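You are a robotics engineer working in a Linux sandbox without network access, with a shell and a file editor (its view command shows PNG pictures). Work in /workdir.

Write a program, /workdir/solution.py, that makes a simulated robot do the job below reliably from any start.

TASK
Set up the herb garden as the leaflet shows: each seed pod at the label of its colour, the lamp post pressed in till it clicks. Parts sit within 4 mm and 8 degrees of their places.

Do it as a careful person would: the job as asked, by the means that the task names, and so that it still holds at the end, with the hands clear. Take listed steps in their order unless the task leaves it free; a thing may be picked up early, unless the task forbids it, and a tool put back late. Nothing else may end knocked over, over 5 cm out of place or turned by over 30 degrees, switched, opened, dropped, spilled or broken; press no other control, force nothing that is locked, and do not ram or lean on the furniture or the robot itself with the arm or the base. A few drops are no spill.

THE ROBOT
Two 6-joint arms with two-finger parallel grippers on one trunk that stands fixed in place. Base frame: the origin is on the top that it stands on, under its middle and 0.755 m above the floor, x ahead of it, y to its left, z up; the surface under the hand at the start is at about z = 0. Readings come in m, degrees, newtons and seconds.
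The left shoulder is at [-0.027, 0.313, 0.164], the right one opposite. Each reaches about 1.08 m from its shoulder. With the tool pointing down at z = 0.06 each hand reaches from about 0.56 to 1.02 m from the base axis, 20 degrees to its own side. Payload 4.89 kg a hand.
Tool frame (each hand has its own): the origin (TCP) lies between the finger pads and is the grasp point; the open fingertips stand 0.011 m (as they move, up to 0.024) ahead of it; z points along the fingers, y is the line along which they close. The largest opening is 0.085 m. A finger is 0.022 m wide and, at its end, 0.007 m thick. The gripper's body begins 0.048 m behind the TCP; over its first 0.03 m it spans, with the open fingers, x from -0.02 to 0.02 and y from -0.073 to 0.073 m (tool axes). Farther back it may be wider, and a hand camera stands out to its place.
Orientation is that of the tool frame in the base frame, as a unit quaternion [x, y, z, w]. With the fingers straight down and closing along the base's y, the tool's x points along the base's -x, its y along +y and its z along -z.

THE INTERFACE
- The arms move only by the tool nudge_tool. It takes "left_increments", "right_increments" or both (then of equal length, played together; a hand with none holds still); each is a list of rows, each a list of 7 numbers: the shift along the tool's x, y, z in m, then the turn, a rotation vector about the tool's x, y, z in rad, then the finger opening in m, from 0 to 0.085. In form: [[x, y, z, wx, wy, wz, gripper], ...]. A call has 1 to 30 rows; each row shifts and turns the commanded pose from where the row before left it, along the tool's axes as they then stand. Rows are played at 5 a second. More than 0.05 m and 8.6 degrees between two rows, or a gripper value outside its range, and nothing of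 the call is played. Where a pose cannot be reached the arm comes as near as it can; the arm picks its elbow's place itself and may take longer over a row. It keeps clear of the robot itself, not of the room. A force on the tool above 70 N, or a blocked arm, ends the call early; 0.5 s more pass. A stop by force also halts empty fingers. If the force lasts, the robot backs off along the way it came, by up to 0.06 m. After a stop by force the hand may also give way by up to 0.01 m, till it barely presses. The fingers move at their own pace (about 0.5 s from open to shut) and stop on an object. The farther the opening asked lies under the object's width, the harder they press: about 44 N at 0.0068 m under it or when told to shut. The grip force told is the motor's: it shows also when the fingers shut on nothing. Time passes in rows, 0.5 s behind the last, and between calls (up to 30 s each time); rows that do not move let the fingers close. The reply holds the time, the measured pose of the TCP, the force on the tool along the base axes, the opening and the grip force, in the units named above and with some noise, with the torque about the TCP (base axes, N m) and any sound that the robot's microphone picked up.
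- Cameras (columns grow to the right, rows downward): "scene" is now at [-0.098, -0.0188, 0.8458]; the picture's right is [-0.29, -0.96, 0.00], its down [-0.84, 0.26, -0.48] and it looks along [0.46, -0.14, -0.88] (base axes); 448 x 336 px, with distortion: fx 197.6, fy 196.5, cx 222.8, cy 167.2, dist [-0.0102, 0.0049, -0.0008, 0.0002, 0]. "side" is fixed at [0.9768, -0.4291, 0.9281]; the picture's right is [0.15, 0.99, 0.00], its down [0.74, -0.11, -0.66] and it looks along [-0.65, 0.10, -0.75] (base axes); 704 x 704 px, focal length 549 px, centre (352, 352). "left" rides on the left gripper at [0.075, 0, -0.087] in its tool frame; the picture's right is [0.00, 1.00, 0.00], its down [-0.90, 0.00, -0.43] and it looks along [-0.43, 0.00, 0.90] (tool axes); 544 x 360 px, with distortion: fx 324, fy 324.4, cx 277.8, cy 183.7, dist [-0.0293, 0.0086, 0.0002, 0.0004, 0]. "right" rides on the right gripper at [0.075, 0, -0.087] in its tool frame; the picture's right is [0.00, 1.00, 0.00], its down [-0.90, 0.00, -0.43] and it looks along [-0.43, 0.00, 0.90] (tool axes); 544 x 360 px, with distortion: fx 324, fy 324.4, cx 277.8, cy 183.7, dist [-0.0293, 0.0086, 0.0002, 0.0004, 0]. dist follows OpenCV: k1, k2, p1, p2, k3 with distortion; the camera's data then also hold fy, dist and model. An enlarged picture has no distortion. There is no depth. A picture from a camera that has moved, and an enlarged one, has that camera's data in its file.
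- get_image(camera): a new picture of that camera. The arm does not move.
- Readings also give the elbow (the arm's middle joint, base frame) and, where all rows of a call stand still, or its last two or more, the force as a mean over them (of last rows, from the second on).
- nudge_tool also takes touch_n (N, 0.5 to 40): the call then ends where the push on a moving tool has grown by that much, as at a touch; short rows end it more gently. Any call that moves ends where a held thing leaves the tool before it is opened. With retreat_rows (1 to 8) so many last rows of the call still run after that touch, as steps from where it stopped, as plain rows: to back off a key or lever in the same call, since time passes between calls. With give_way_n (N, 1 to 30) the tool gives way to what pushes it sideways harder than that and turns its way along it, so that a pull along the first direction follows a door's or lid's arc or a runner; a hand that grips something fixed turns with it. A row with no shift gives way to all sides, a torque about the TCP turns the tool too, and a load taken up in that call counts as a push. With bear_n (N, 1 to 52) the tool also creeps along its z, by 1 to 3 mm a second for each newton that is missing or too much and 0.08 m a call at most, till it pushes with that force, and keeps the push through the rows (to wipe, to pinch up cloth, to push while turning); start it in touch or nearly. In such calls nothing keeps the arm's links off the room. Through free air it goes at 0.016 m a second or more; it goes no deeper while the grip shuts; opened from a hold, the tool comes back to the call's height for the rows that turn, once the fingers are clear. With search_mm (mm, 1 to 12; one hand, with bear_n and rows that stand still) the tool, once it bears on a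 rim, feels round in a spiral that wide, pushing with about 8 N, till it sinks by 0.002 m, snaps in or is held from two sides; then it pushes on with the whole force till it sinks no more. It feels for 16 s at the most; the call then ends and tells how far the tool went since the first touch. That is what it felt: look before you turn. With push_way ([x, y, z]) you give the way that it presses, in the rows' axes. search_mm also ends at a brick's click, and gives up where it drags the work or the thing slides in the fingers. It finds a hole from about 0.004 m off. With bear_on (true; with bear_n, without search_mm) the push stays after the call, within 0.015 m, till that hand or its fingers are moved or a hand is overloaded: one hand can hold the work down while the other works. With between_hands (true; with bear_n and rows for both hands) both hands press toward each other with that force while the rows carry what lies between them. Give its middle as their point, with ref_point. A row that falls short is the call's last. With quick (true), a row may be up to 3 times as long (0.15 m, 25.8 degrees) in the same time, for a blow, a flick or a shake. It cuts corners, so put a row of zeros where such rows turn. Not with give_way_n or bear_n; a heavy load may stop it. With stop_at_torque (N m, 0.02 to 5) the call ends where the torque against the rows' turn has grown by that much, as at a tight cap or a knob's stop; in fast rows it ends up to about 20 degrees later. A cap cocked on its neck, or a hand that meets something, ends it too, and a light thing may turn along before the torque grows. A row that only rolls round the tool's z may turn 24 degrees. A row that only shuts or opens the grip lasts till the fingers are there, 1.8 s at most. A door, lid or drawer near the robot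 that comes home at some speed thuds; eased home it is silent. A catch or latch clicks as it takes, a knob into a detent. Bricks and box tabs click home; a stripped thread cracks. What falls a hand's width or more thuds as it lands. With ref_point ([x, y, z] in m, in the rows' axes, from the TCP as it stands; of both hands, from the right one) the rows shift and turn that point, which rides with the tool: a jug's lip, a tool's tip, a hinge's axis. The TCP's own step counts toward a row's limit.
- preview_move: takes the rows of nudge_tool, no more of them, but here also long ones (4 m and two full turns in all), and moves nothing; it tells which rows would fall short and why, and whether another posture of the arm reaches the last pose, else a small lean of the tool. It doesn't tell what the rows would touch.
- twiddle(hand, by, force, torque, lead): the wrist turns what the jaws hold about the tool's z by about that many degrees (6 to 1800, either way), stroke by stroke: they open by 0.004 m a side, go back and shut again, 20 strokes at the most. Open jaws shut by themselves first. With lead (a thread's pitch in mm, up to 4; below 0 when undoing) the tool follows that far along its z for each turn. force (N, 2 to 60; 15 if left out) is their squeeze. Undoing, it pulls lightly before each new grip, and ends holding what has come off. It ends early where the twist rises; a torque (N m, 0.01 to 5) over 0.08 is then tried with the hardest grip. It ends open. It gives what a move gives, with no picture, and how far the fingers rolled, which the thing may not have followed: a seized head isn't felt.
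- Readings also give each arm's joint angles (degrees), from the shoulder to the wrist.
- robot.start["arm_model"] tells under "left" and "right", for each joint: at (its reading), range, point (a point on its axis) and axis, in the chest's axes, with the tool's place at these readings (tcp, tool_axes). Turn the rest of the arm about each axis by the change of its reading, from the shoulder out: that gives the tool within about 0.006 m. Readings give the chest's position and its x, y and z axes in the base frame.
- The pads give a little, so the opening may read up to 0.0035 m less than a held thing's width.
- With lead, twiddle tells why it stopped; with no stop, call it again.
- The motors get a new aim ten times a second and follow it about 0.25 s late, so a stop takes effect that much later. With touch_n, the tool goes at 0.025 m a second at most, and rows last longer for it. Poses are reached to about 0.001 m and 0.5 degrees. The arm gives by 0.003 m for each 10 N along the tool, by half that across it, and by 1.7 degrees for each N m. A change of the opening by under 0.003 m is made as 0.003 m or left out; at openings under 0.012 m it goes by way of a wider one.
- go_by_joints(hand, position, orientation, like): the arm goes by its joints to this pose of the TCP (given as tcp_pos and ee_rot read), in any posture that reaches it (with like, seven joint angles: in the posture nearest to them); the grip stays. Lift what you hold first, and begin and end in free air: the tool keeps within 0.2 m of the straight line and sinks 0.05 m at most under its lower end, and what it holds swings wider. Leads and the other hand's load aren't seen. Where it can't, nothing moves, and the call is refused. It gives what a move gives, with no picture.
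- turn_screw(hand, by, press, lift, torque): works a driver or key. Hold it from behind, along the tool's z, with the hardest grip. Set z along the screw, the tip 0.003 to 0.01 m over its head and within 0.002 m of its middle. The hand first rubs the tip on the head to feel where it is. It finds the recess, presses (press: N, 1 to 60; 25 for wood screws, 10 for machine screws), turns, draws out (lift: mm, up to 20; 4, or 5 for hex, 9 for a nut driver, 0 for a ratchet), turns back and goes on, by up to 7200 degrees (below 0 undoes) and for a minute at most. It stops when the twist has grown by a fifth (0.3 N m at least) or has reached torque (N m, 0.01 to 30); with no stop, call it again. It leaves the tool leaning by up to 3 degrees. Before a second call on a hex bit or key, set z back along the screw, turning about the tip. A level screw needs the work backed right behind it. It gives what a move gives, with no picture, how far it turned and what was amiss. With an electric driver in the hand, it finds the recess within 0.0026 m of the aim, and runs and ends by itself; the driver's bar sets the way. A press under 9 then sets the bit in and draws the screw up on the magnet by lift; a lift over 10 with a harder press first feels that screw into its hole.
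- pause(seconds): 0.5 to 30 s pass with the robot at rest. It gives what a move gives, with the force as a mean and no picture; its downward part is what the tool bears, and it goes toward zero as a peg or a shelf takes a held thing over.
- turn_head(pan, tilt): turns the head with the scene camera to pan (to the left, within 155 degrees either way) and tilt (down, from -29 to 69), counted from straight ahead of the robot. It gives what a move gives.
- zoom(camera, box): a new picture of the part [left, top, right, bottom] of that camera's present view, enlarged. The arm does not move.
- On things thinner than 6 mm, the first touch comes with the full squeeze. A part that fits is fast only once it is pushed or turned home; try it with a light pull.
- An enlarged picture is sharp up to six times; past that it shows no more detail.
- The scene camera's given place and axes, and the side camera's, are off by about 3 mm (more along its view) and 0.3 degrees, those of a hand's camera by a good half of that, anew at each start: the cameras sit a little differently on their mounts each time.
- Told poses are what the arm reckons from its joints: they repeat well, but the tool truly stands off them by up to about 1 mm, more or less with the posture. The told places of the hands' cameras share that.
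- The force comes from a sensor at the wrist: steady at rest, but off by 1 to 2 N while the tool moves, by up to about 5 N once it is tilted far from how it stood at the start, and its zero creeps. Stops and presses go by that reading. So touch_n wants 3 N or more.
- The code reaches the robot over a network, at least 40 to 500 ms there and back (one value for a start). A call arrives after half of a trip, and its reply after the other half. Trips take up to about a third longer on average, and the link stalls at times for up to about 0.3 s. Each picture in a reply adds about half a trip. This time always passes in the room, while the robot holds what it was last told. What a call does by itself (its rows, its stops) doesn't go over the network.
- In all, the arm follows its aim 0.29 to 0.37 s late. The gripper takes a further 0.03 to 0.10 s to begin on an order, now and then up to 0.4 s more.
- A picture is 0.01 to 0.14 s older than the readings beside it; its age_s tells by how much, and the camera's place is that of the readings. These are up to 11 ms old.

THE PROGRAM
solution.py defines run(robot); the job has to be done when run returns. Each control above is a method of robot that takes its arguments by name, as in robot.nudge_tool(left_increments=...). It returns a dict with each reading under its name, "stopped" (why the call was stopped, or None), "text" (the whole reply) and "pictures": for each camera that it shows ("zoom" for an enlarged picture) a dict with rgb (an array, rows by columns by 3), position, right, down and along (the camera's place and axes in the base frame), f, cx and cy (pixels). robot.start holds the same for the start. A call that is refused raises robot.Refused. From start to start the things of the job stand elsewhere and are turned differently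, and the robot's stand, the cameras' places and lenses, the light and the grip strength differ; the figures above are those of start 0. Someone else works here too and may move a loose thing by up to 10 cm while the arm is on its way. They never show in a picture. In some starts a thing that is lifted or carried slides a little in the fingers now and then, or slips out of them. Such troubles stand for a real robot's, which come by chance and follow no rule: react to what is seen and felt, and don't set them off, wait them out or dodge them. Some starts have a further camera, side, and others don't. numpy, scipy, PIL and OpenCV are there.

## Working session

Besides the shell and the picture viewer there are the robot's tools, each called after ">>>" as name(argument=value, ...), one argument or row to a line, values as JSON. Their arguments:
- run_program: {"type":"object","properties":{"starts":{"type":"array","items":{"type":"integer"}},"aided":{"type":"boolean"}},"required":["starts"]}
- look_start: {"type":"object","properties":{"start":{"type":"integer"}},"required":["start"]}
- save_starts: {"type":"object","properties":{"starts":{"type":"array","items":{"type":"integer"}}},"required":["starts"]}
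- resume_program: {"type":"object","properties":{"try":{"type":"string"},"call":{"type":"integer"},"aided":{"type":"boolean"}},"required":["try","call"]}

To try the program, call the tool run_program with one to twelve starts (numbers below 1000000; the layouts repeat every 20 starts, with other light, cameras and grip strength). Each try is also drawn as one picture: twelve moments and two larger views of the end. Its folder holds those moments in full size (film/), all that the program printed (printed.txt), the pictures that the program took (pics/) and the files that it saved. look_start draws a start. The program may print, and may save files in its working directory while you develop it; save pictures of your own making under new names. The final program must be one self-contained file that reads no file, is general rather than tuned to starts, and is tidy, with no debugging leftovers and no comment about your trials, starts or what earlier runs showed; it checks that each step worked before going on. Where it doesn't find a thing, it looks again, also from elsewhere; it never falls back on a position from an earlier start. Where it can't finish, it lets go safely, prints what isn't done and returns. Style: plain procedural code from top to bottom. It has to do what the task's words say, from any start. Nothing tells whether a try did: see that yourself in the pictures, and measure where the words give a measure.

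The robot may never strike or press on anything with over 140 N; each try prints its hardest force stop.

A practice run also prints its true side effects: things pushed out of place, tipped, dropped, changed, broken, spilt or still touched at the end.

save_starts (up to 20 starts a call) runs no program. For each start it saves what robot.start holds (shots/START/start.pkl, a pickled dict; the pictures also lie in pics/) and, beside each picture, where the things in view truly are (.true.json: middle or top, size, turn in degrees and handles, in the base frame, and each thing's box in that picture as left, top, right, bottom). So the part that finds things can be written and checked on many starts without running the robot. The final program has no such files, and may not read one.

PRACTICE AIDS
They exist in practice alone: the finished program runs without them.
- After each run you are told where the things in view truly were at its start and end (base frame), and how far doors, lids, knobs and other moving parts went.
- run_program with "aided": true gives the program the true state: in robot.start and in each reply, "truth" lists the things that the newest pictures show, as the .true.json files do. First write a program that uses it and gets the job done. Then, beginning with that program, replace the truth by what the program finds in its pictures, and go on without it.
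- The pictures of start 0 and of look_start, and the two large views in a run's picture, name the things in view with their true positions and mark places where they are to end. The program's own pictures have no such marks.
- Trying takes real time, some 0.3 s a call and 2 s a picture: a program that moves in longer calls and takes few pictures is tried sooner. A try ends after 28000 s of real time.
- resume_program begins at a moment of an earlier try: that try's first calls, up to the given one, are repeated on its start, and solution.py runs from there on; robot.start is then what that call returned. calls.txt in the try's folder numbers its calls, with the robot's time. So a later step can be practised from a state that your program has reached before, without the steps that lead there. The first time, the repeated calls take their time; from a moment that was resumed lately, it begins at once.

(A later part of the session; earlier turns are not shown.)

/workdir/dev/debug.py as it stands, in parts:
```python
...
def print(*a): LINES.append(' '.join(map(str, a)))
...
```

>>> run_program(
  starts=[120,122,125,127,128,130,131,133,134,135,136,137],
)

```text
start 120: the program ran to its end; ended at 1191 s after 583 calls; force stops 0; side effects: none; picture: runs/035_start120/film.png
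truly, at the start (base frame, m): herb garden tank middle [0.334, -0.156, 0.038], turned -88.0 degrees; water circulator middle [0.25, 0.067, 0.025], turned 0.0 degrees; planting deck middle [0.375, 0.231, 0.019], turned -180.0 degrees; water gauge middle [0.315, 0.067, 0.039], turned -90.0 degrees; net basket middle [0.247, -0.38, 0.03], turned -90.0 degrees; sprouting dome middle [0.247, -0.55, 0.024], turned -90.0 degrees; net basket middle [0.311, -0.38, 0.03], turned -90.0 degrees; sprouting dome middle [0.311, -0.55, 0.024], turned -90.0 degrees; net basket middle [0.375, -0.38, 0.03], turned -90.0 degrees; sprouting dome middle [0.375, -0.55, 0.024], turned -90.0 degrees; net basket middle [0.439, -0.38, 0.03], turned -90.0 degrees; sprouting dome middle [0.439, -0.55, 0.024], turned -90.0 degrees; net basket middle [0.503, -0.38, 0.03], turned -90.0 degrees; sprouting dome middle [0.503, -0.55, 0.024], turned -90.0 degrees; green seed pod middle [0.439, -0.465, 0.034], turned -90.0 degrees; yellow seed pod middle [0.247, -0.465, 0.034], turned -90.0 degrees
truly, at the end (base frame, m): herb garden tank middle [0.334, -0.156, 0.038], turned -88.0 degrees; water circulator middle [0.307, -0.062, 0.027], turned -89.0 degrees; planting deck middle [0.321, -0.156, 0.082], turned -88.0 degrees; water gauge middle [0.311, -0.241, 0.064], turned -84.0 degrees; net basket middle [0.343, -0.268, 0.071], turned -118.0 degrees; sprouting dome middle [0.343, -0.268, 0.102], turned -164.0 degrees; net basket middle [0.34, -0.212, 0.071], turned -91.0 degrees; sprouting dome middle [0.34, -0.212, 0.102], turned -178.0 degrees; net basket middle [0.339, -0.156, 0.071], turned -132.0 degrees; sprouting dome middle [0.34, -0.156, 0.102], turned -178.0 degrees; net basket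 middle [0.337, -0.1, 0.071], turned -134.0 degrees; sprouting dome middle [0.337, -0.1, 0.102], turned -178.0 degrees; net basket middle [0.337, -0.043, 0.071], turned -88.0 degrees; sprouting dome middle [0.337, -0.043, 0.102], turned -133.0 degrees; green seed pod middle [0.338, -0.043, 0.079], turned -105.0 degrees; yellow seed pod middle [0.337, -0.099, 0.079], turned -88.0 degrees
circulator
deck
gauge
basket 1
basket 2
basket 3
basket 4
basket 5
pod 1
pod 2
pod 3
pod 4
pod 5
dome 1
dome 2
dome 3
dome 4
dome 5
post
lamp
The herb garden is set up.

start 122: the program ran to its end; ended at 951 s after 560 calls; force stops 0; side effects: none; picture: runs/035_start122/film.png
truly, at the start (base frame, m): herb garden tank middle [0.351, -0.147, 0.038], turned -86.0 degrees; water circulator middle [0.25, 0.067, 0.025], turned 0.0 degrees; planting deck middle [0.375, 0.231, 0.019], turned -180.0 degrees; water gauge middle [0.315, 0.067, 0.039], turned -90.0 degrees; net basket middle [0.247, -0.38, 0.03], turned -90.0 degrees; sprouting dome middle [0.247, -0.55, 0.024], turned -90.0 degrees; net basket middle [0.311, -0.38, 0.03], turned -90.0 degrees; sprouting dome middle [0.311, -0.55, 0.024], turned -90.0 degrees; net basket middle [0.375, -0.38, 0.03], turned -90.0 degrees; sprouting dome middle [0.375, -0.55, 0.024], turned -90.0 degrees; net basket middle [0.439, -0.38, 0.03], turned -90.0 degrees; sprouting dome middle [0.439, -0.55, 0.024], turned -90.0 degrees; net basket middle [0.503, -0.38, 0.03], turned -90.0 degrees; sprouting dome middle [0.503, -0.55, 0.024], turned -90.0 degrees; green seed pod middle [0.439, -0.465, 0.034], turned -90.0 degrees; yellow seed pod middle [0.247, -0.465, 0.034], turned -90.0 degrees
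truly, at the end (base frame, m): herb garden tank middle [0.352, -0.147, 0.038], turned -86.0 degrees; water circulator middle [0.322, -0.054, 0.027], turned -86.0 degrees; planting deck middle [0.34, -0.148, 0.082], turned -86.0 degrees; water gauge middle [0.332, -0.233, 0.064], turned -86.0 degrees; net basket middle [0.364, -0.258, 0.071], turned -110.0 degrees; sprouting dome middle [0.364, -0.258, 0.102], turned -177.0 degrees; net basket middle [0.361, -0.202, 0.071], turned -41.0 degrees; sprouting dome middle [0.361, -0.202, 0.102], turned -177.0 degrees; net basket middle [0.358, -0.147, 0.071], turned -131.0 degrees; sprouting dome middle [0.358, -0.148, 0.102], turned -99.0 degrees; net basket middle [0.354, -0.091, 0.071], turned -104.0 degrees; sprouting dome middle [0.354, -0.091, 0.102], turned -176.0 degrees; net basket middle [0.351, -0.034, 0.071], turned -86.0 degrees; sprouting dome middle [0.351, -0.034, 0.102], turned -131.0 degrees; green seed pod middle [0.351, -0.034, 0.079], turned -14.0 degrees; yellow seed pod middle [0.354, -0.091, 0.079], turned -87.0 degrees
circulator
deck
gauge
basket 1
basket 2
basket 3
basket 4
basket 5
pod 1
  it slipped out
pod 2
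pod 3
pod 4
pod 5
dome 1
dome 2
dome 3
dome 4
dome 5
post
lamp
The herb garden is set up.

start 125: the program ran to its end; ended at 955 s after 545 calls; force stops 0; side effects: none; picture: runs/035_start125/film.png
truly, at the start (base frame, m): herb garden tank middle [0.343, -0.154, 0.038], turned -89.0 degrees; water circulator middle [0.25, 0.067, 0.025], turned 0.0 degrees; planting deck middle [0.375, 0.231, 0.019], turned -180.0 degrees; water gauge middle [0.325, 0.047, 0.039], turned 31.0 degrees; net basket middle [0.247, -0.38, 0.03], turned -90.0 degrees; sprouting dome middle [0.247, -0.55, 0.024], turned -90.0 degrees; net basket middle [0.311, -0.38, 0.03], turned -90.0 degrees; sprouting dome middle [0.311, -0.55, 0.024], turned -90.0 degrees; net basket middle [0.375, -0.38, 0.03], turned -90.0 degrees; sprouting dome middle [0.375, -0.55, 0.024], turned -90.0 degrees; net basket middle [0.439, -0.38, 0.03], turned -90.0 degrees; sprouting dome middle [0.439, -0.55, 0.024], turned -90.0 degrees; net basket middle [0.503, -0.38, 0.03], turned -90.0 degrees; sprouting dome middle [0.503, -0.55, 0.024], turned -90.0 degrees; green seed pod middle [0.439, -0.465, 0.034], turned -90.0 degrees; yellow seed pod middle [0.247, -0.465, 0.034], turned -90.0 degrees
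truly, at the end (base frame, m): herb garden tank middle [0.343, -0.154, 0.038], turned -89.0 degrees; water circulator middle [0.317, -0.059, 0.027], turned -89.0 degrees; planting deck middle [0.331, -0.154, 0.082], turned -89.0 degrees; water gauge middle [0.319, -0.238, 0.064], turned -23.0 degrees; net basket middle [0.351, -0.266, 0.071], turned -119.0 degrees; sprouting dome middle [0.35, -0.21, 0.102], turned -179.0 degrees; net basket middle [0.35, -0.209, 0.071], turned -92.0 degrees; sprouting dome middle [0.351, -0.266, 0.102], turned -104.0 degrees; net basket middle [0.349, -0.154, 0.071], turned -134.0 degrees; sprouting dome middle [0.349, -0.154, 0.102], turned -179.0 degrees; net basket middle [0.347, -0.099, 0.071], turned -107.0 degrees; sprouting dome middle [0.347, -0.1, 0.102], turned -179.0 degrees; net basket middle [0.348, -0.042, 0.071], turned -89.0 degrees; sprouting dome middle [0.348, -0.042, 0.102], turned -134.0 degrees; green seed pod middle [0.347, -0.043, 0.079], turned -86.0 degrees; yellow seed pod middle [0.347, -0.099, 0.079], turned -89.0 degrees
circulator
deck
gauge
basket 1
basket 2
basket 3
basket 4
basket 5
pod 1
pod 2
pod 3
pod 4
pod 5
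dome 1
dome 2
dome 3
dome 4
dome 5
post
lamp
The herb garden is set up.

start 127: the program ran to its end; ended at 1120 s after 530 calls; force stops 0; side effects: none; picture: runs/035_start127/film.png
truly, at the start (base frame, m): herb garden tank middle [0.29, -0.154, 0.038], turned 26.0 degrees; water circulator middle [0.25, 0.067, 0.025], turned 0.0 degrees; planting deck middle [0.375, 0.231, 0.019], turned -180.0 degrees; water gauge middle [0.315, 0.067, 0.039], turned -90.0 degrees; net basket middle [0.247, -0.38, 0.03], turned -90.0 degrees; sprouting dome middle [0.247, -0.55, 0.024], turned -90.0 degrees; net basket middle [0.311, -0.409, 0.03], turned -50.0 degrees; sprouting dome middle [0.311, -0.55, 0.024], turned -90.0 degrees; net basket middle [0.375, -0.38, 0.03], turned -90.0 degrees; sprouting dome middle [0.375, -0.55, 0.024], turned -90.0 degrees; net basket middle [0.439, -0.38, 0.03], turned -90.0 degrees; sprouting dome middle [0.439, -0.55, 0.024], turned -90.0 degrees; net basket middle [0.503, -0.38, 0.03], turned -90.0 degrees; sprouting dome middle [0.503, -0.55, 0.024], turned -90.0 degrees; green seed pod middle [0.439, -0.465, 0.034], turned -90.0 degrees; yellow seed pod middle [0.247, -0.465, 0.034], turned -90.0 degrees
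truly, at the end (base frame, m): herb garden tank middle [0.289, -0.154, 0.038], turned 26.0 degrees; planting deck middle [0.295, -0.166, 0.082], turned 26.0 degrees; water gauge middle [0.376, -0.14, 0.064], turned -79.0 degrees; net basket middle [0.387, -0.1, 0.071], turned -64.0 degrees; sprouting dome middle [0.387, -0.1, 0.102], turned -79.0 degrees; net basket middle [0.337, -0.124, 0.071], turned -50.0 degrees; sprouting dome middle [0.337, -0.123, 0.102], turned -63.0 degrees; net basket middle [0.287, -0.15, 0.071], turned -93.0 degrees; sprouting dome middle [0.287, -0.149, 0.102], turned -64.0 degrees; net basket middle [0.237, -0.174, 0.071], turned -95.0 degrees; sprouting dome middle [0.238, -0.174, 0.102], turned -71.0 degrees; net basket middle [0.186, -0.198, 0.071], turned -93.0 degrees; sprouting dome middle [0.186, -0.199, 0.102], turned -93.0 degrees; green seed pod middle [0.185, -0.199, 0.079], turned -93.0 degrees; yellow seed pod middle [0.238, -0.175, 0.079], turned -95.0 degrees; red seed pod middle [0.286, -0.149, 0.079], turned -85.0 degrees
circulator
deck
gauge
basket 1
basket 2
basket 3
basket 4
basket 5
pod 1
pod 2
pod 3
pod 4
pod 5
dome 1
dome 2
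dome 3
dome 4
dome 5
post
lamp
The herb garden is set up.

start 128: the program ran to its end; ended at 1104 s after 561 calls; force stops 0; side effects: none; picture: runs/035_start128/film.png
truly, at the start (base frame, m): herb garden tank middle [0.327, -0.118, 0.038], turned -5.0 degrees; water circulator middle [0.25, 0.067, 0.025], turned 0.0 degrees; planting deck middle [0.375, 0.231, 0.019], turned -180.0 degrees; water gauge middle [0.315, 0.067, 0.039], turned -90.0 degrees; net basket middle [0.247, -0.38, 0.03], turned -90.0 degrees; sprouting dome middle [0.247, -0.55, 0.024], turned -90.0 degrees; net basket middle [0.311, -0.38, 0.03], turned -90.0 degrees; sprouting dome middle [0.311, -0.55, 0.024], turned -90.0 degrees; net basket middle [0.375, -0.38, 0.03], turned -90.0 degrees; sprouting dome middle [0.375, -0.55, 0.024], turned -90.0 degrees; net basket middle [0.439, -0.38, 0.03], turned -90.0 degrees; sprouting dome middle [0.439, -0.55, 0.024], turned -90.0 degrees; net basket middle [0.503, -0.38, 0.03], turned -90.0 degrees; sprouting dome middle [0.503, -0.55, 0.024], turned -90.0 degrees; green seed pod middle [0.439, -0.465, 0.034], turned -90.0 degrees; yellow seed pod middle [0.247, -0.465, 0.034], turned -90.0 degrees
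truly, at the end (base frame, m): herb garden tank middle [0.327, -0.118, 0.038], turned -5.0 degrees; water circulator middle [0.23, -0.133, 0.027], turned -5.0 degrees; planting deck middle [0.326, -0.131, 0.082], turned -5.0 degrees; water gauge middle [0.409, -0.152, 0.064], turned -96.0 degrees; net basket middle [0.439, -0.123, 0.071], turned -95.0 degrees; sprouting dome middle [0.44, -0.123, 0.102], turned -95.0 degrees; net basket middle [0.385, -0.118, 0.071], turned -95.0 degrees; sprouting dome middle [0.385, -0.118, 0.102], turned -95.0 degrees; net basket middle [0.329, -0.114, 0.071], turned -97.0 degrees; sprouting dome middle [0.329, -0.114, 0.102], turned -95.0 degrees; net basket middle [0.273, -0.108, 0.071], turned -96.0 degrees; sprouting dome middle [0.273, -0.108, 0.102], turned -95.0 degrees; net basket middle [0.217, -0.102, 0.071], turned -96.0 degrees; sprouting dome middle [0.217, -0.102, 0.102], turned -95.0 degrees; green seed pod middle [0.218, -0.102, 0.079], turned -95.0 degrees; yellow seed pod middle [0.272, -0.109, 0.079], turned -94.0 degrees
circulator
deck
gauge
basket 1
basket 2
basket 3
basket 4
basket 5
pod 1
pod 2
pod 3
pod 4
pod 5
dome 1
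dome 2
dome 3
dome 4
dome 5
post
lamp
The herb garden is set up.

start 130: the program ran to its end; ended at 1173 s after 559 calls; force stops 0; side effects: none; picture: runs/035_start130/film.png
truly, at the start (base frame, m): herb garden tank middle [0.305, -0.148, 0.038], turned -153.0 degrees; water circulator middle [0.25, 0.067, 0.025], turned 0.0 degrees; planting deck middle [0.375, 0.231, 0.019], turned -180.0 degrees; water gauge middle [0.315, 0.067, 0.039], turned -90.0 degrees; net basket middle [0.247, -0.38, 0.03], turned -90.0 degrees; sprouting dome middle [0.247, -0.55, 0.024], turned -90.0 degrees; net basket middle [0.311, -0.38, 0.03], turned -90.0 degrees; sprouting dome middle [0.311, -0.55, 0.024], turned -90.0 degrees; net basket middle [0.375, -0.38, 0.03], turned -90.0 degrees; sprouting dome middle [0.375, -0.55, 0.024], turned -90.0 degrees; net basket middle [0.439, -0.38, 0.03], turned -90.0 degrees; sprouting dome middle [0.439, -0.55, 0.024], turned -90.0 degrees; net basket middle [0.503, -0.38, 0.03], turned -90.0 degrees; sprouting dome middle [0.503, -0.55, 0.024], turned -90.0 degrees; green seed pod middle [0.439, -0.465, 0.034], turned -90.0 degrees; yellow seed pod middle [0.247, -0.465, 0.034], turned -90.0 degrees
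truly, at the end (base frame, m): herb garden tank middle [0.308, -0.156, 0.038], turned -149.0 degrees; water circulator middle [0.377, -0.087, 0.027], turned 32.0 degrees; planting deck middle [0.302, -0.146, 0.082], turned -149.0 degrees; water gauge middle [0.224, -0.179, 0.064], turned -76.0 degrees; net basket middle [0.216, -0.219, 0.071], turned -78.0 degrees; sprouting dome middle [0.216, -0.219, 0.102], turned -74.0 degrees; net basket middle [0.263, -0.191, 0.071], turned -89.0 degrees; sprouting dome middle [0.264, -0.192, 0.102], turned -59.0 degrees; net basket middle [0.312, -0.161, 0.071], turned -88.0 degrees; sprouting dome middle [0.36, -0.132, 0.102], turned -59.0 degrees; net basket middle [0.36, -0.132, 0.071], turned -89.0 degrees; sprouting dome middle [0.312, -0.161, 0.102], turned -74.0 degrees; net basket middle [0.408, -0.104, 0.071], turned -89.0 degrees; sprouting dome middle [0.408, -0.103, 0.102], turned -92.0 degrees; green seed pod middle [0.408, -0.105, 0.079], turned -87.0 degrees; yellow seed pod middle [0.36, -0.132, 0.079], turned -89.0 degrees
circulator
deck
gauge
basket 1
basket 2
basket 3
basket 4
basket 5
pod 1
pod 2
pod 3
pod 4
pod 5
dome 1
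dome 2
dome 3
dome 4
dome 5
post
lamp
The herb garden is set up.

start 131: the program ran to its end; ended at 939 s after 538 calls; force stops 0; side effects: none; picture: runs/035_start131/film.png
truly, at the start (base frame, m): herb garden tank middle [0.329, -0.134, 0.038], turned 27.0 degrees; water circulator middle [0.236, 0.086, 0.025], turned -2.0 degrees; planting deck middle [0.367, 0.245, 0.019], turned 178.0 degrees; water gauge middle [0.356, 0.064, 0.039], turned 154.0 degrees; net basket middle [0.247, -0.38, 0.03], turned -90.0 degrees; sprouting dome middle [0.247, -0.55, 0.024], turned -90.0 degrees; net basket middle [0.311, -0.38, 0.03], turned -90.0 degrees; sprouting dome middle [0.311, -0.55, 0.024], turned -90.0 degrees; net basket middle [0.375, -0.38, 0.03], turned -90.0 degrees; sprouting dome middle [0.375, -0.55, 0.024], turned -90.0 degrees; net basket middle [0.439, -0.38, 0.03], turned -90.0 degrees; sprouting dome middle [0.439, -0.55, 0.024], turned -90.0 degrees; net basket middle [0.503, -0.38, 0.03], turned -90.0 degrees; sprouting dome middle [0.503, -0.55, 0.024], turned -90.0 degrees; green seed pod middle [0.439, -0.465, 0.034], turned -90.0 degrees; yellow seed pod middle [0.247, -0.465, 0.034], turned -90.0 degrees
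truly, at the end (base frame, m): herb garden tank middle [0.329, -0.134, 0.038], turned 27.0 degrees; water circulator middle [0.255, -0.198, 0.027], turned -153.0 degrees; planting deck middle [0.334, -0.145, 0.082], turned 27.0 degrees; water gauge middle [0.415, -0.119, 0.064], turned 172.0 degrees; net basket middle [0.426, -0.079, 0.071], turned -82.0 degrees; sprouting dome middle [0.426, -0.078, 0.102], turned -78.0 degrees; net basket middle [0.378, -0.104, 0.071], turned -94.0 degrees; sprouting dome middle [0.378, -0.104, 0.102], turned -65.0 degrees; net basket middle [0.326, -0.13, 0.071], turned -93.0 degrees; sprouting dome middle [0.326, -0.131, 0.102], turned -63.0 degrees; net basket middle [0.278, -0.154, 0.071], turned -93.0 degrees; sprouting dome middle [0.278, -0.154, 0.102], turned -63.0 degrees; net basket middle [0.226, -0.179, 0.071], turned -93.0 degrees; sprouting dome middle [0.227, -0.179, 0.102], turned -93.0 degrees; green seed pod middle [0.226, -0.179, 0.079], turned -94.0 degrees; yellow seed pod middle [0.279, -0.155, 0.079], turned -95.0 degrees
circulator
deck
gauge
basket 1
basket 2
basket 3
basket 4
basket 5
pod 1
pod 2
pod 3
pod 4
pod 5
dome 1
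dome 2
dome 3
dome 4
dome 5
post
lamp
The herb garden is set up.

start 133: the program ran to its end; ended at 1094 s after 591 calls; force stops 0; side effects: none; picture: runs/035_start133/film.png
truly, at the start (base frame, m): herb garden tank middle [0.354, -0.127, 0.038], turned 19.0 degrees; water circulator middle [0.25, 0.067, 0.025], turned 0.0 degrees; planting deck middle [0.375, 0.231, 0.019], turned -180.0 degrees; water gauge middle [0.315, 0.067, 0.039], turned -90.0 degrees; net basket middle [0.247, -0.38, 0.03], turned -90.0 degrees; sprouting dome middle [0.247, -0.55, 0.024], turned -90.0 degrees; net basket middle [0.312, -0.37, 0.03], turned -86.0 degrees; sprouting dome middle [0.311, -0.55, 0.024], turned -90.0 degrees; net basket middle [0.375, -0.38, 0.03], turned -90.0 degrees; sprouting dome middle [0.375, -0.55, 0.024], turned -90.0 degrees; net basket middle [0.439, -0.38, 0.03], turned -90.0 degrees; sprouting dome middle [0.439, -0.55, 0.024], turned -90.0 degrees; net basket middle [0.503, -0.38, 0.03], turned -90.0 degrees; sprouting dome middle [0.503, -0.55, 0.024], turned -90.0 degrees; green seed pod middle [0.439, -0.465, 0.034], turned -90.0 degrees; yellow seed pod middle [0.247, -0.465, 0.034], turned -90.0 degrees
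truly, at the end (base frame, m): herb garden tank middle [0.348, -0.167, 0.038], turned 24.0 degrees; water circulator middle [0.272, -0.229, 0.027], turned -156.0 degrees; planting deck middle [0.353, -0.178, 0.082], turned 25.0 degrees; water gauge middle [0.434, -0.155, 0.064], turned -80.0 degrees; net basket middle [0.448, -0.114, 0.071], turned -66.0 degrees; sprouting dome middle [0.448, -0.113, 0.102], turned -80.0 degrees; net basket middle [0.396, -0.138, 0.071], turned -74.0 degrees; sprouting dome middle [0.395, -0.138, 0.102], turned -60.0 degrees; net basket middle [0.345, -0.161, 0.071], turned -80.0 degrees; sprouting dome middle [0.345, -0.161, 0.102], turned -65.0 degrees; net basket middle [0.295, -0.184, 0.071], turned -80.0 degrees; sprouting dome middle [0.295, -0.185, 0.102], turned -65.0 degrees; net basket middle [0.245, -0.208, 0.071], turned -70.0 degrees; sprouting dome middle [0.245, -0.208, 0.102], turned -122.0 degrees; green seed pod middle [0.246, -0.208, 0.079], turned -75.0 degrees; yellow seed pod middle [0.294, -0.185, 0.079], turned -78.0 degrees
circulator
deck
gauge
basket 1
basket 2
basket 3
basket 4
basket 5
pod 1
pod 2
pod 3
pod 4
pod 5
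dome 1
  it slipped out
dome 2
dome 3
dome 4
dome 5
post
lamp
The herb garden is set up.

start 134: the program ran to its end; ended at 1097 s after 518 calls; force stops 0; side effects: none; picture: runs/035_start134/film.png
truly, at the start (base frame, m): herb garden tank middle [0.348, -0.156, 0.038], turned -92.0 degrees; water circulator middle [0.25, 0.067, 0.025], turned 0.0 degrees; planting deck middle [0.375, 0.231, 0.019], turned -180.0 degrees; water gauge middle [0.315, 0.067, 0.039], turned -90.0 degrees; net basket middle [0.247, -0.38, 0.03], turned -90.0 degrees; sprouting dome middle [0.247, -0.55, 0.024], turned -90.0 degrees; net basket middle [0.311, -0.38, 0.03], turned -90.0 degrees; sprouting dome middle [0.311, -0.55, 0.024], turned -90.0 degrees; net basket middle [0.375, -0.38, 0.03], turned -90.0 degrees; sprouting dome middle [0.375, -0.55, 0.024], turned -90.0 degrees; net basket middle [0.439, -0.38, 0.03], turned -90.0 degrees; sprouting dome middle [0.439, -0.55, 0.024], turned -90.0 degrees; net basket middle [0.503, -0.38, 0.03], turned -90.0 degrees; sprouting dome middle [0.503, -0.55, 0.024], turned -90.0 degrees; green seed pod middle [0.439, -0.465, 0.034], turned -90.0 degrees; yellow seed pod middle [0.247, -0.465, 0.034], turned -90.0 degrees
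truly, at the end (base frame, m): herb garden tank middle [0.348, -0.156, 0.038], turned -92.0 degrees; water circulator middle [0.328, -0.059, 0.027], turned -92.0 degrees; planting deck middle [0.336, -0.155, 0.082], turned -92.0 degrees; water gauge middle [0.32, -0.238, 0.064], turned -98.0 degrees; net basket middle [0.35, -0.267, 0.071], turned -94.0 degrees; sprouting dome middle [0.35, -0.268, 0.102], turned 178.0 degrees; net basket middle [0.352, -0.21, 0.071], turned -74.0 degrees; sprouting dome middle [0.352, -0.21, 0.102], turned -2.0 degrees; net basket middle [0.353, -0.155, 0.071], turned -67.0 degrees; sprouting dome middle [0.353, -0.155, 0.102], turned -2.0 degrees; net basket middle [0.355, -0.099, 0.071], turned -67.0 degrees; sprouting dome middle [0.356, -0.098, 0.102], turned -2.0 degrees; net basket middle [0.36, -0.044, 0.071], turned -91.0 degrees; sprouting dome middle [0.36, -0.044, 0.102], turned -47.0 degrees; green seed pod middle [0.36, -0.044, 0.079], turned -91.0 degrees; yellow seed pod middle [0.355, -0.099, 0.079], turned -92.0 degrees
circulator
deck
gauge
basket 1
basket 2
basket 3
basket 4
basket 5
pod 1
pod 2
pod 3
pod 4
pod 5
dome 1
dome 2
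dome 3
dome 4
dome 5
post
lamp
The herb garden is set up.

start 135: the program ran to its end; ended at 1003 s after 524 calls; force stops 0; side effects: none; picture: runs/035_start135/film.png
truly, at the start (base frame, m): herb garden tank middle [0.293, -0.138, 0.038], turned -149.0 degrees; water circulator middle [0.2, 0.067, 0.025], turned 0.0 degrees; planting deck middle [0.325, 0.231, 0.019], turned -180.0 degrees; water gauge middle [0.265, 0.067, 0.039], turned -90.0 degrees; net basket middle [0.197, -0.38, 0.03], turned -90.0 degrees; sprouting dome middle [0.197, -0.55, 0.024], turned -90.0 degrees; net basket middle [0.251, -0.394, 0.03], turned 87.0 degrees; sprouting dome middle [0.261, -0.55, 0.024], turned -90.0 degrees; net basket middle [0.325, -0.38, 0.03], turned -90.0 degrees; sprouting dome middle [0.325, -0.55, 0.024], turned -90.0 degrees; net basket middle [0.389, -0.38, 0.03], turned -90.0 degrees; sprouting dome middle [0.389, -0.55, 0.024], turned -90.0 degrees; net basket middle [0.453, -0.38, 0.03], turned -90.0 degrees; sprouting dome middle [0.453, -0.55, 0.024], turned -90.0 degrees; green seed pod middle [0.389, -0.465, 0.034], turned -90.0 degrees; yellow seed pod middle [0.197, -0.465, 0.034], turned -90.0 degrees
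truly, at the end (base frame, m): herb garden tank middle [0.292, -0.139, 0.038], turned -149.0 degrees; water circulator middle [0.361, -0.07, 0.027], turned -149.0 degrees; planting deck middle [0.286, -0.128, 0.082], turned -149.0 degrees; water gauge middle [0.207, -0.16, 0.064], turned -146.0 degrees; net basket middle [0.2, -0.202, 0.071], turned -78.0 degrees; sprouting dome middle [0.2, -0.202, 0.102], turned -58.0 degrees; net basket middle [0.247, -0.172, 0.071], turned 88.0 degrees; sprouting dome middle [0.248, -0.172, 0.102], turned -59.0 degrees; net basket middle [0.294, -0.144, 0.071], turned -89.0 degrees; sprouting dome middle [0.295, -0.144, 0.102], turned -59.0 degrees; net basket middle [0.343, -0.115, 0.071], turned -91.0 degrees; sprouting dome middle [0.344, -0.115, 0.102], turned -59.0 degrees; net basket middle [0.391, -0.086, 0.071], turned -89.0 degrees; sprouting dome middle [0.391, -0.086, 0.102], turned -89.0 degrees; green seed pod middle [0.391, -0.086, 0.079], turned -89.0 degrees; yellow seed pod middle [0.343, -0.116, 0.079], turned -79.0 degrees
circulator
deck
gauge
basket 1
basket 2
basket 3
basket 4
basket 5
pod 1
pod 2
pod 3
pod 4
pod 5
dome 1
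dome 2
dome 3
dome 4
dome 5
post
lamp
The herb garden is set up.

start 136: the program ran to its end; ended at 1596 s after 678 calls; force stops 0; side effects: none; picture: runs/035_start136/film.png
truly, at the start (base frame, m): herb garden tank middle [0.333, -0.16, 0.038], turned -92.0 degrees; water circulator middle [0.25, 0.067, 0.025], turned 0.0 degrees; planting deck middle [0.375, 0.231, 0.019], turned -180.0 degrees; water gauge middle [0.315, 0.067, 0.039], turned -90.0 degrees; net basket middle [0.247, -0.38, 0.03], turned -90.0 degrees; sprouting dome middle [0.247, -0.55, 0.024], turned -90.0 degrees; net basket middle [0.311, -0.38, 0.03], turned -90.0 degrees; sprouting dome middle [0.311, -0.55, 0.024], turned -90.0 degrees; net basket middle [0.375, -0.38, 0.03], turned -90.0 degrees; sprouting dome middle [0.375, -0.55, 0.024], turned -90.0 degrees; net basket middle [0.439, -0.38, 0.03], turned -90.0 degrees; sprouting dome middle [0.439, -0.55, 0.024], turned -90.0 degrees; net basket middle [0.503, -0.38, 0.03], turned -90.0 degrees; sprouting dome middle [0.503, -0.55, 0.024], turned -90.0 degrees; green seed pod middle [0.439, -0.465, 0.034], turned -90.0 degrees; yellow seed pod middle [0.247, -0.465, 0.034], turned -90.0 degrees
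truly, at the end (base frame, m): herb garden tank middle [0.334, -0.16, 0.038], turned -93.0 degrees; water circulator middle [0.314, -0.064, 0.027], turned 87.0 degrees; planting deck middle [0.321, -0.159, 0.082], turned -93.0 degrees; water gauge middle [0.304, -0.243, 0.064], turned -99.0 degrees; net basket middle [0.335, -0.272, 0.071], turned -95.0 degrees; sprouting dome middle [0.335, -0.272, 0.102], turned -168.0 degrees; net basket middle [0.338, -0.215, 0.071], turned -75.0 degrees; sprouting dome middle [0.338, -0.214, 0.102], turned -3.0 degrees; net basket middle [0.34, -0.16, 0.071], turned -48.0 degrees; sprouting dome middle [0.342, -0.104, 0.102], turned -3.0 degrees; net basket middle [0.341, -0.105, 0.071], turned -47.0 degrees; sprouting dome middle [0.34, -0.16, 0.102], turned -18.0 degrees; net basket middle [0.344, -0.048, 0.071], turned -93.0 degrees; sprouting dome middle [0.344, -0.048, 0.102], turned -48.0 degrees; green seed pod middle [0.343, -0.048, 0.079], turned -93.0 degrees; yellow seed pod middle [0.342, -0.104, 0.079], turned -93.0 degrees
circulator
deck
gauge
basket 1
basket 2
basket 3
basket 4
basket 5
pod 1
pod 2
pod 3
pod 4
pod 5
dome 1
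dome 2
dome 3
dome 4
dome 5
post
lamp
The herb garden is set up.

start 137: the program ran to its end; ended at 884 s after 526 calls; force stops 0; side effects: none; picture: runs/035_start137/film.png
truly, at the start (base frame, m): herb garden tank middle [0.353, -0.179, 0.038], turned -159.0 degrees; water circulator middle [0.238, 0.073, 0.025], turned -2.0 degrees; planting deck middle [0.368, 0.233, 0.019], turned 178.0 degrees; water gauge middle [0.316, 0.046, 0.039], turned -62.0 degrees; net basket middle [0.247, -0.38, 0.03], turned -90.0 degrees; sprouting dome middle [0.247, -0.55, 0.024], turned -90.0 degrees; net basket middle [0.311, -0.38, 0.03], turned -90.0 degrees; sprouting dome middle [0.311, -0.55, 0.024], turned -90.0 degrees; net basket middle [0.375, -0.38, 0.03], turned -90.0 degrees; sprouting dome middle [0.375, -0.55, 0.024], turned -90.0 degrees; net basket middle [0.439, -0.38, 0.03], turned -90.0 degrees; sprouting dome middle [0.439, -0.55, 0.024], turned -90.0 degrees; net basket middle [0.503, -0.38, 0.03], turned -90.0 degrees; sprouting dome middle [0.503, -0.55, 0.024], turned -90.0 degrees; green seed pod middle [0.439, -0.465, 0.034], turned -90.0 degrees; yellow seed pod middle [0.247, -0.465, 0.034], turned -90.0 degrees
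truly, at the end (base frame, m): herb garden tank middle [0.354, -0.181, 0.038], turned -160.0 degrees; water circulator middle [0.435, -0.126, 0.027], turned 20.0 degrees; planting deck middle [0.35, -0.17, 0.082], turned -160.0 degrees; water gauge middle [0.266, -0.187, 0.064], turned -52.0 degrees; net basket middle [0.252, -0.226, 0.071], turned -88.0 degrees; sprouting dome middle [0.252, -0.226, 0.102], turned -85.0 degrees; net basket middle [0.304, -0.206, 0.071], turned -85.0 degrees; sprouting dome middle [0.304, -0.206, 0.102], turned -70.0 degrees; net basket middle [0.356, -0.186, 0.071], turned -85.0 degrees; sprouting dome middle [0.357, -0.186, 0.102], turned -70.0 degrees; net basket middle [0.41, -0.168, 0.071], turned -85.0 degrees; sprouting dome middle [0.41, -0.168, 0.102], turned -70.0 degrees; net basket middle [0.463, -0.149, 0.071], turned -84.0 degrees; sprouting dome middle [0.463, -0.149, 0.102], turned -85.0 degrees; green seed pod middle [0.463, -0.149, 0.079], turned -85.0 degrees; yellow seed pod middle [0.41, -0.168, 0.079], turned -85.0 degrees
circulator
deck
gauge
basket 1
basket 2
basket 3
basket 4
basket 5
pod 1
pod 2
pod 3
pod 4
pod 5
dome 1
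dome 2
dome 3
dome 4
dome 5
post
lamp
The herb garden is set up.
```

```bash
cd /workdir; md5sum solution.py; ls runs/035_start136 runs/035_start136/film; head -5 runs/035_start136/calls.txt | cut -c1-300; for d in runs/035_*; do echo $d zooms $(ls $d/pics/*zoom*.png | wc -l) heard: $(grep -o -i "heard[^|;]*" $d/calls.txt | sort | uniq -c | tr '\n' ' ' | cut -c1-150); done
```

```text
ebba7167ce525e7688fcd2a8604f7e63  solution.py
runs/035_start136:
calls.txt
film
film.png
pics
printed.txt
solution.py

runs/035_start136/film:
00_0s.png
01_25s.png
02_90s.png
03_163s.png
04_208s.png
05_348s.png
06_478s.png
07_698s.png
08_862s.png
09_1064s.png
10_1456s.png
11_1596s.png
1 2.2 s nudge_tool
2 2.6 s preview_move
3 5.3 s nudge_tool
4 5.7 s zoom
5 9.7 s preview_move
runs/035_start120 zooms 139 heard:
runs/035_start122 zooms 135 heard:
runs/035_start125 zooms 129 heard:
runs/035_start127 zooms 126 heard:
runs/035_start128 zooms 134 heard:
runs/035_start130 zooms 134 heard:
runs/035_start131 zooms 128 heard:
runs/035_start133 zooms 142 heard:
runs/035_start134 zooms 125 heard:
runs/035_start135 zooms 126 heard:
runs/035_start136 zooms 171 heard:
runs/035_start137 zooms 125 heard:
```

```bash
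cd /workdir; python3 dev/mont.py tmp/m.png 4 0.55 runs/035_*/film/11_*.png; python3 -c "
import cv2; print(cv2.imread('/workdir/tmp/m.png').shape)"; cat dev/mont.py
```

```text
(660, 1408, 3)
import sys, numpy as np, cv2
def mont(ims, cols, size=None):
    if size: ims=[cv2.resize(i,size,interpolation=cv2.INTER_AREA if size[0]<i.shape[1] else cv2.INTER_CUBIC) for i in ims]
    h=max(i.shape[0] for i in ims); w=max(i.shape[1] for i in ims)
    rows=(len(ims)+cols-1)//cols
    M=np.zeros((rows*h,cols*w,3),np.uint8)
    for k,i in enumerate(ims):
        r,c=divmod(k,cols); M[r*h:r*h+i.shape[0],c*w:c*w+i.shape[1]]=i
    return M
if __name__=='__main__':
    out=sys.argv[1]; cols=int(sys.argv[2]); sc=float(sys.argv[3])
    ims=[]
    for f in sys.argv[4:]:
        i=cv2.imread(f); i=cv2.resize(i,None,fx=sc,fy=sc,interpolation=cv2.INTER_AREA if sc<1 else cv2.INTER_CUBIC)
        cv2.putText(i,'/'.join(f.split('/')[-3:]),(3,12),0,0.4,(0,255,255),1); ims.append(i)
    cv2.imwrite(out,mont(ims,cols))
```

View /workdir/tmp/m.png

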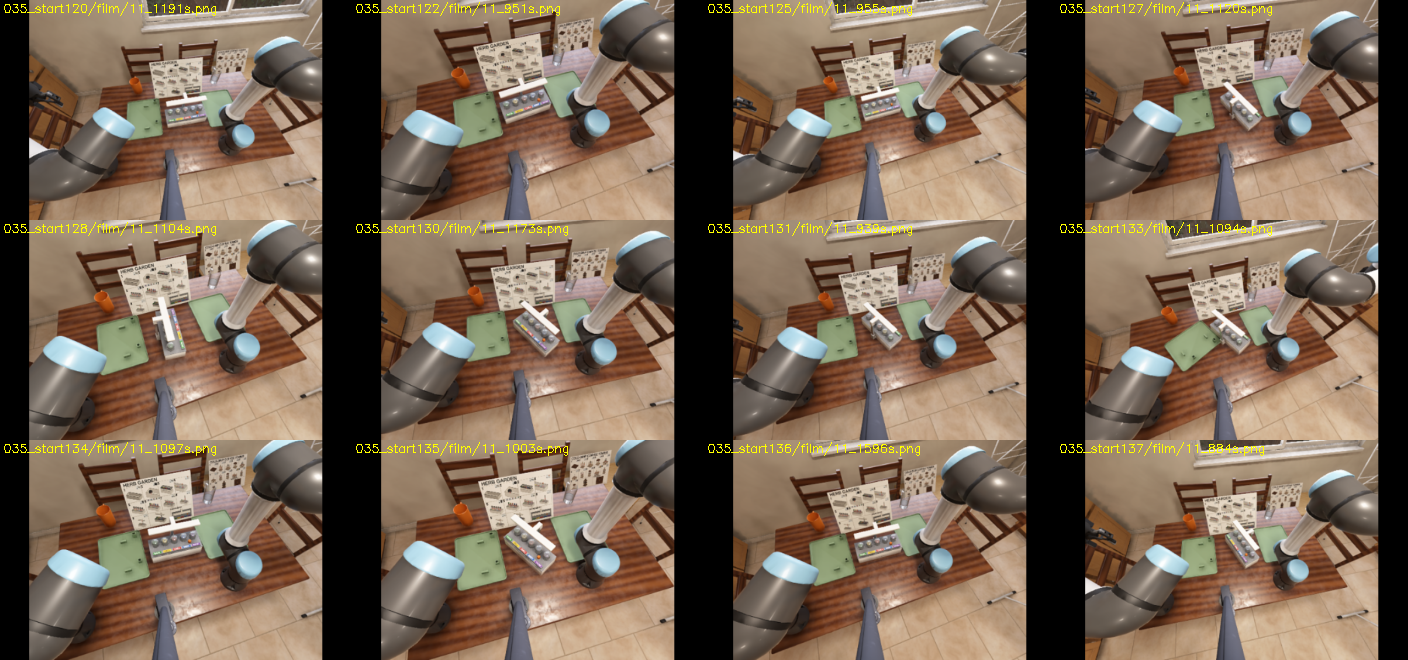

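```bash
cd /workdir; ls runs/035_start120/pics | tail -8; cat runs/035_start120/pics/$(ls runs/035_start120/pics | grep json | tail -1) | head -c 900; echo; tail -3 runs/035_start120/calls.txt
```

```text
617_zoom.json
617_zoom.png
625_zoom.json
625_zoom.png
627_zoom.json
627_zoom.png
636_zoom.json
636_zoom.png
{"position": [0.4478, -0.1528, 0.4103], "right": [0.0226, -0.9997, -0.0053], "down": [-0.9622, -0.0232, 0.2713], "along": [-0.2713, -0.001, -0.9625], "f": 315.7, "cx": 278.1, "cy": 182.9, "age_s": 0.034}
581 1181.6 s zoom
582 1188.8 s nudge_tool
583 1190.7 s nudge_tool
```

View /workdir/runs/035_start133/film.png

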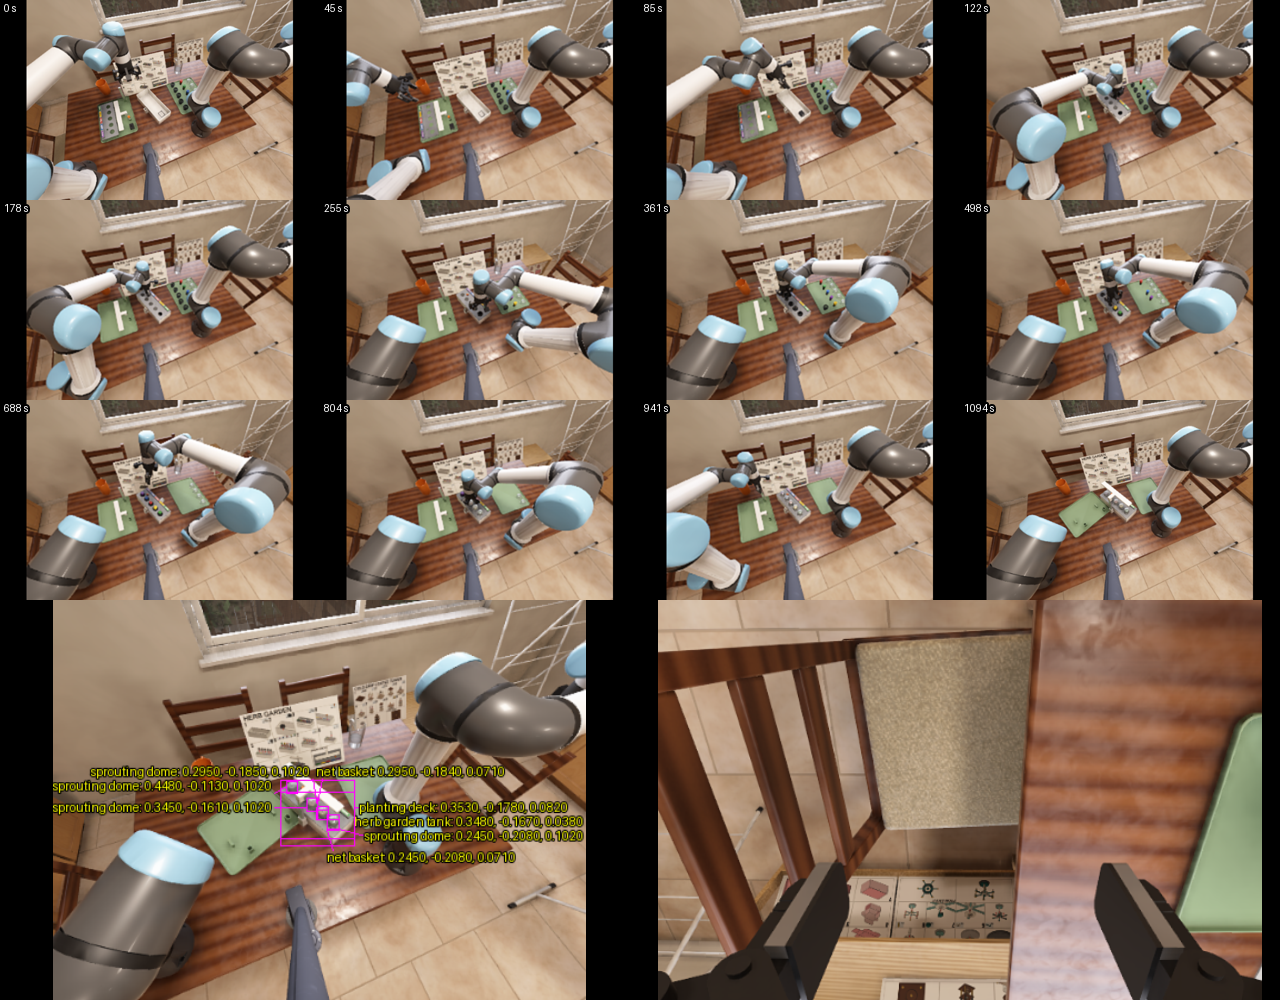

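```bash
cd /workdir; python3 dev/mont.py tmp/m2.png 6 0.5 $(ls runs/035_start133/pics/*zoom.png | head -30); ls runs/035_start133/film; head -150 runs/035_start133/calls.txt | grep zoom | head -30 | tr '\n' ';'
```

```text
00_0s.png
01_45s.png
02_85s.png
03_122s.png
04_178s.png
05_255s.png
06_361s.png
07_498s.png
08_688s.png
09_804s.png
10_941s.png
11_1094s.png
4 3.4 s zoom;7 9.4 s zoom;10 13.9 s zoom;13 19.7 s zoom;16 24.5 s zoom;19 27.3 s zoom;22 30.6 s zoom;25 48.3 s zoom;30 61.4 s zoom;32 65.5 s zoom;40 78.3 s zoom;43 84.8 s zoom;46 88.2 s zoom;49 102.5 s zoom;55 118.6 s zoom;63 132.4 s zoom;67 142.1 s zoom;70 145.6 s zoom;73 154.6 s zoom;78 166.7 s zoom;80 168.3 s zoom;88 180.8 s zoom;94 197.9 s zoom;97 202.1 s zoom;100 207.5 s zoom;103 212.3 s zoom;106 217.6 s zoom;109 221.0 s zoom;112 227.5 s zoom;118 242.7 s zoom;
```

```bash
cd /workdir; python3 dev/mont.py tmp/m2.png 5 0.52 $(ls runs/035_start133/pics/*zoom.png | tail -25); awk '$2>895' runs/035_start133/calls.txt | awk '{printf "%s:%s:%s ", $1,$2,substr($4,1,4)}'; python3 -c "
import cv2; print(cv2.imread('/workdir/tmp/m2.png').shape)"
```

```text
490:896.1:nudg 491:896.3:zoom 492:898.1:nudg 493:900.2:nudg 494:901.8:nudg 495:903.9:nudg 496:905.5:nudg 497:907.4:nudg 498:908.6:nudg 499:908.8:zoom 500:916.0:nudg 501:917.6:nudg 502:917.8:prev 503:923.1:nudg 504:923.2:zoom 505:923.7:prev 506:926.5:nudg 507:926.7:zoom 508:932.1:prev 509:934.9:nudg 510:935.1:zoom 511:936.9:nudg 512:940.6:nudg 513:942.2:nudg 514:947.1:nudg 515:947.5:zoom 516:951.3:nudg 517:951.5:zoom 518:954.6:nudg 519:955.9:nudg 520:957.5:nudg 521:959.6:nudg 522:959.8:prev 523:962.2:nudg 524:962.4:zoom 525:962.8:prev 526:966.2:nudg 527:966.4:zoom 528:969.0:prev 529:972.5:nudg 530:972.6:zoom 531:978.7:prev 532:981.4:nudg 533:981.6:zoom 534:983.6:nudg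 535:987.3:nudg 536:988.9:nudg 537:994.1:nudg 538:994.2:zoom 539:996.5:nudg 540:996.7:zoom 541:998.4:nudg 542:999.8:nudg 543:1001.8:nudg 544:1004.3:nudg 545:1006.0:nudg 546:1008.1:nudg 547:1010.1:nudg 548:1011.4:nudg 549:1011.5:zoom 550:1013.1:nudg 551:1015.4:nudg 552:1017.1:nudg 553:1018.7:nudg 554:1020.4:nudg 555:1022.0:nudg 556:1023.9:nudg 557:1024.0:prev 558:1027.9:nudg 559:1028.1:zoom 560:1028.5:zoom 561:1028.8:zoom 562:1029.1:zoom 563:1029.5:zoom 564:1029.8:zoom 565:1030.1:prev 566:1032.0:nudg 567:1032.1:zoom 568:1032.6:prev 569:1035.4:nudg 570:1035.6:zoom 571:1038.8:prev 572:1043.0:nudg 573:1043.2:zoom 574:1045.2:nudg 575:1048.1:nudg 576:1049.7:nudg 577:1056.7:nudg 578:1058.9:nudg 579:1059.1:zoom 580:1060.7:nudg 581:1060.8:zoom 582:1064.7:nudg 583:1066.2:nudg 584:1067.7:nudg 585:1079.7:nudg 586:1081.2:nudg 587:1082.9:nudg 588:1084.7:nudg 589:1086.2:nudg 590:1086.3:zoom 591:1093.6:nudg (930, 1415, 3)
```

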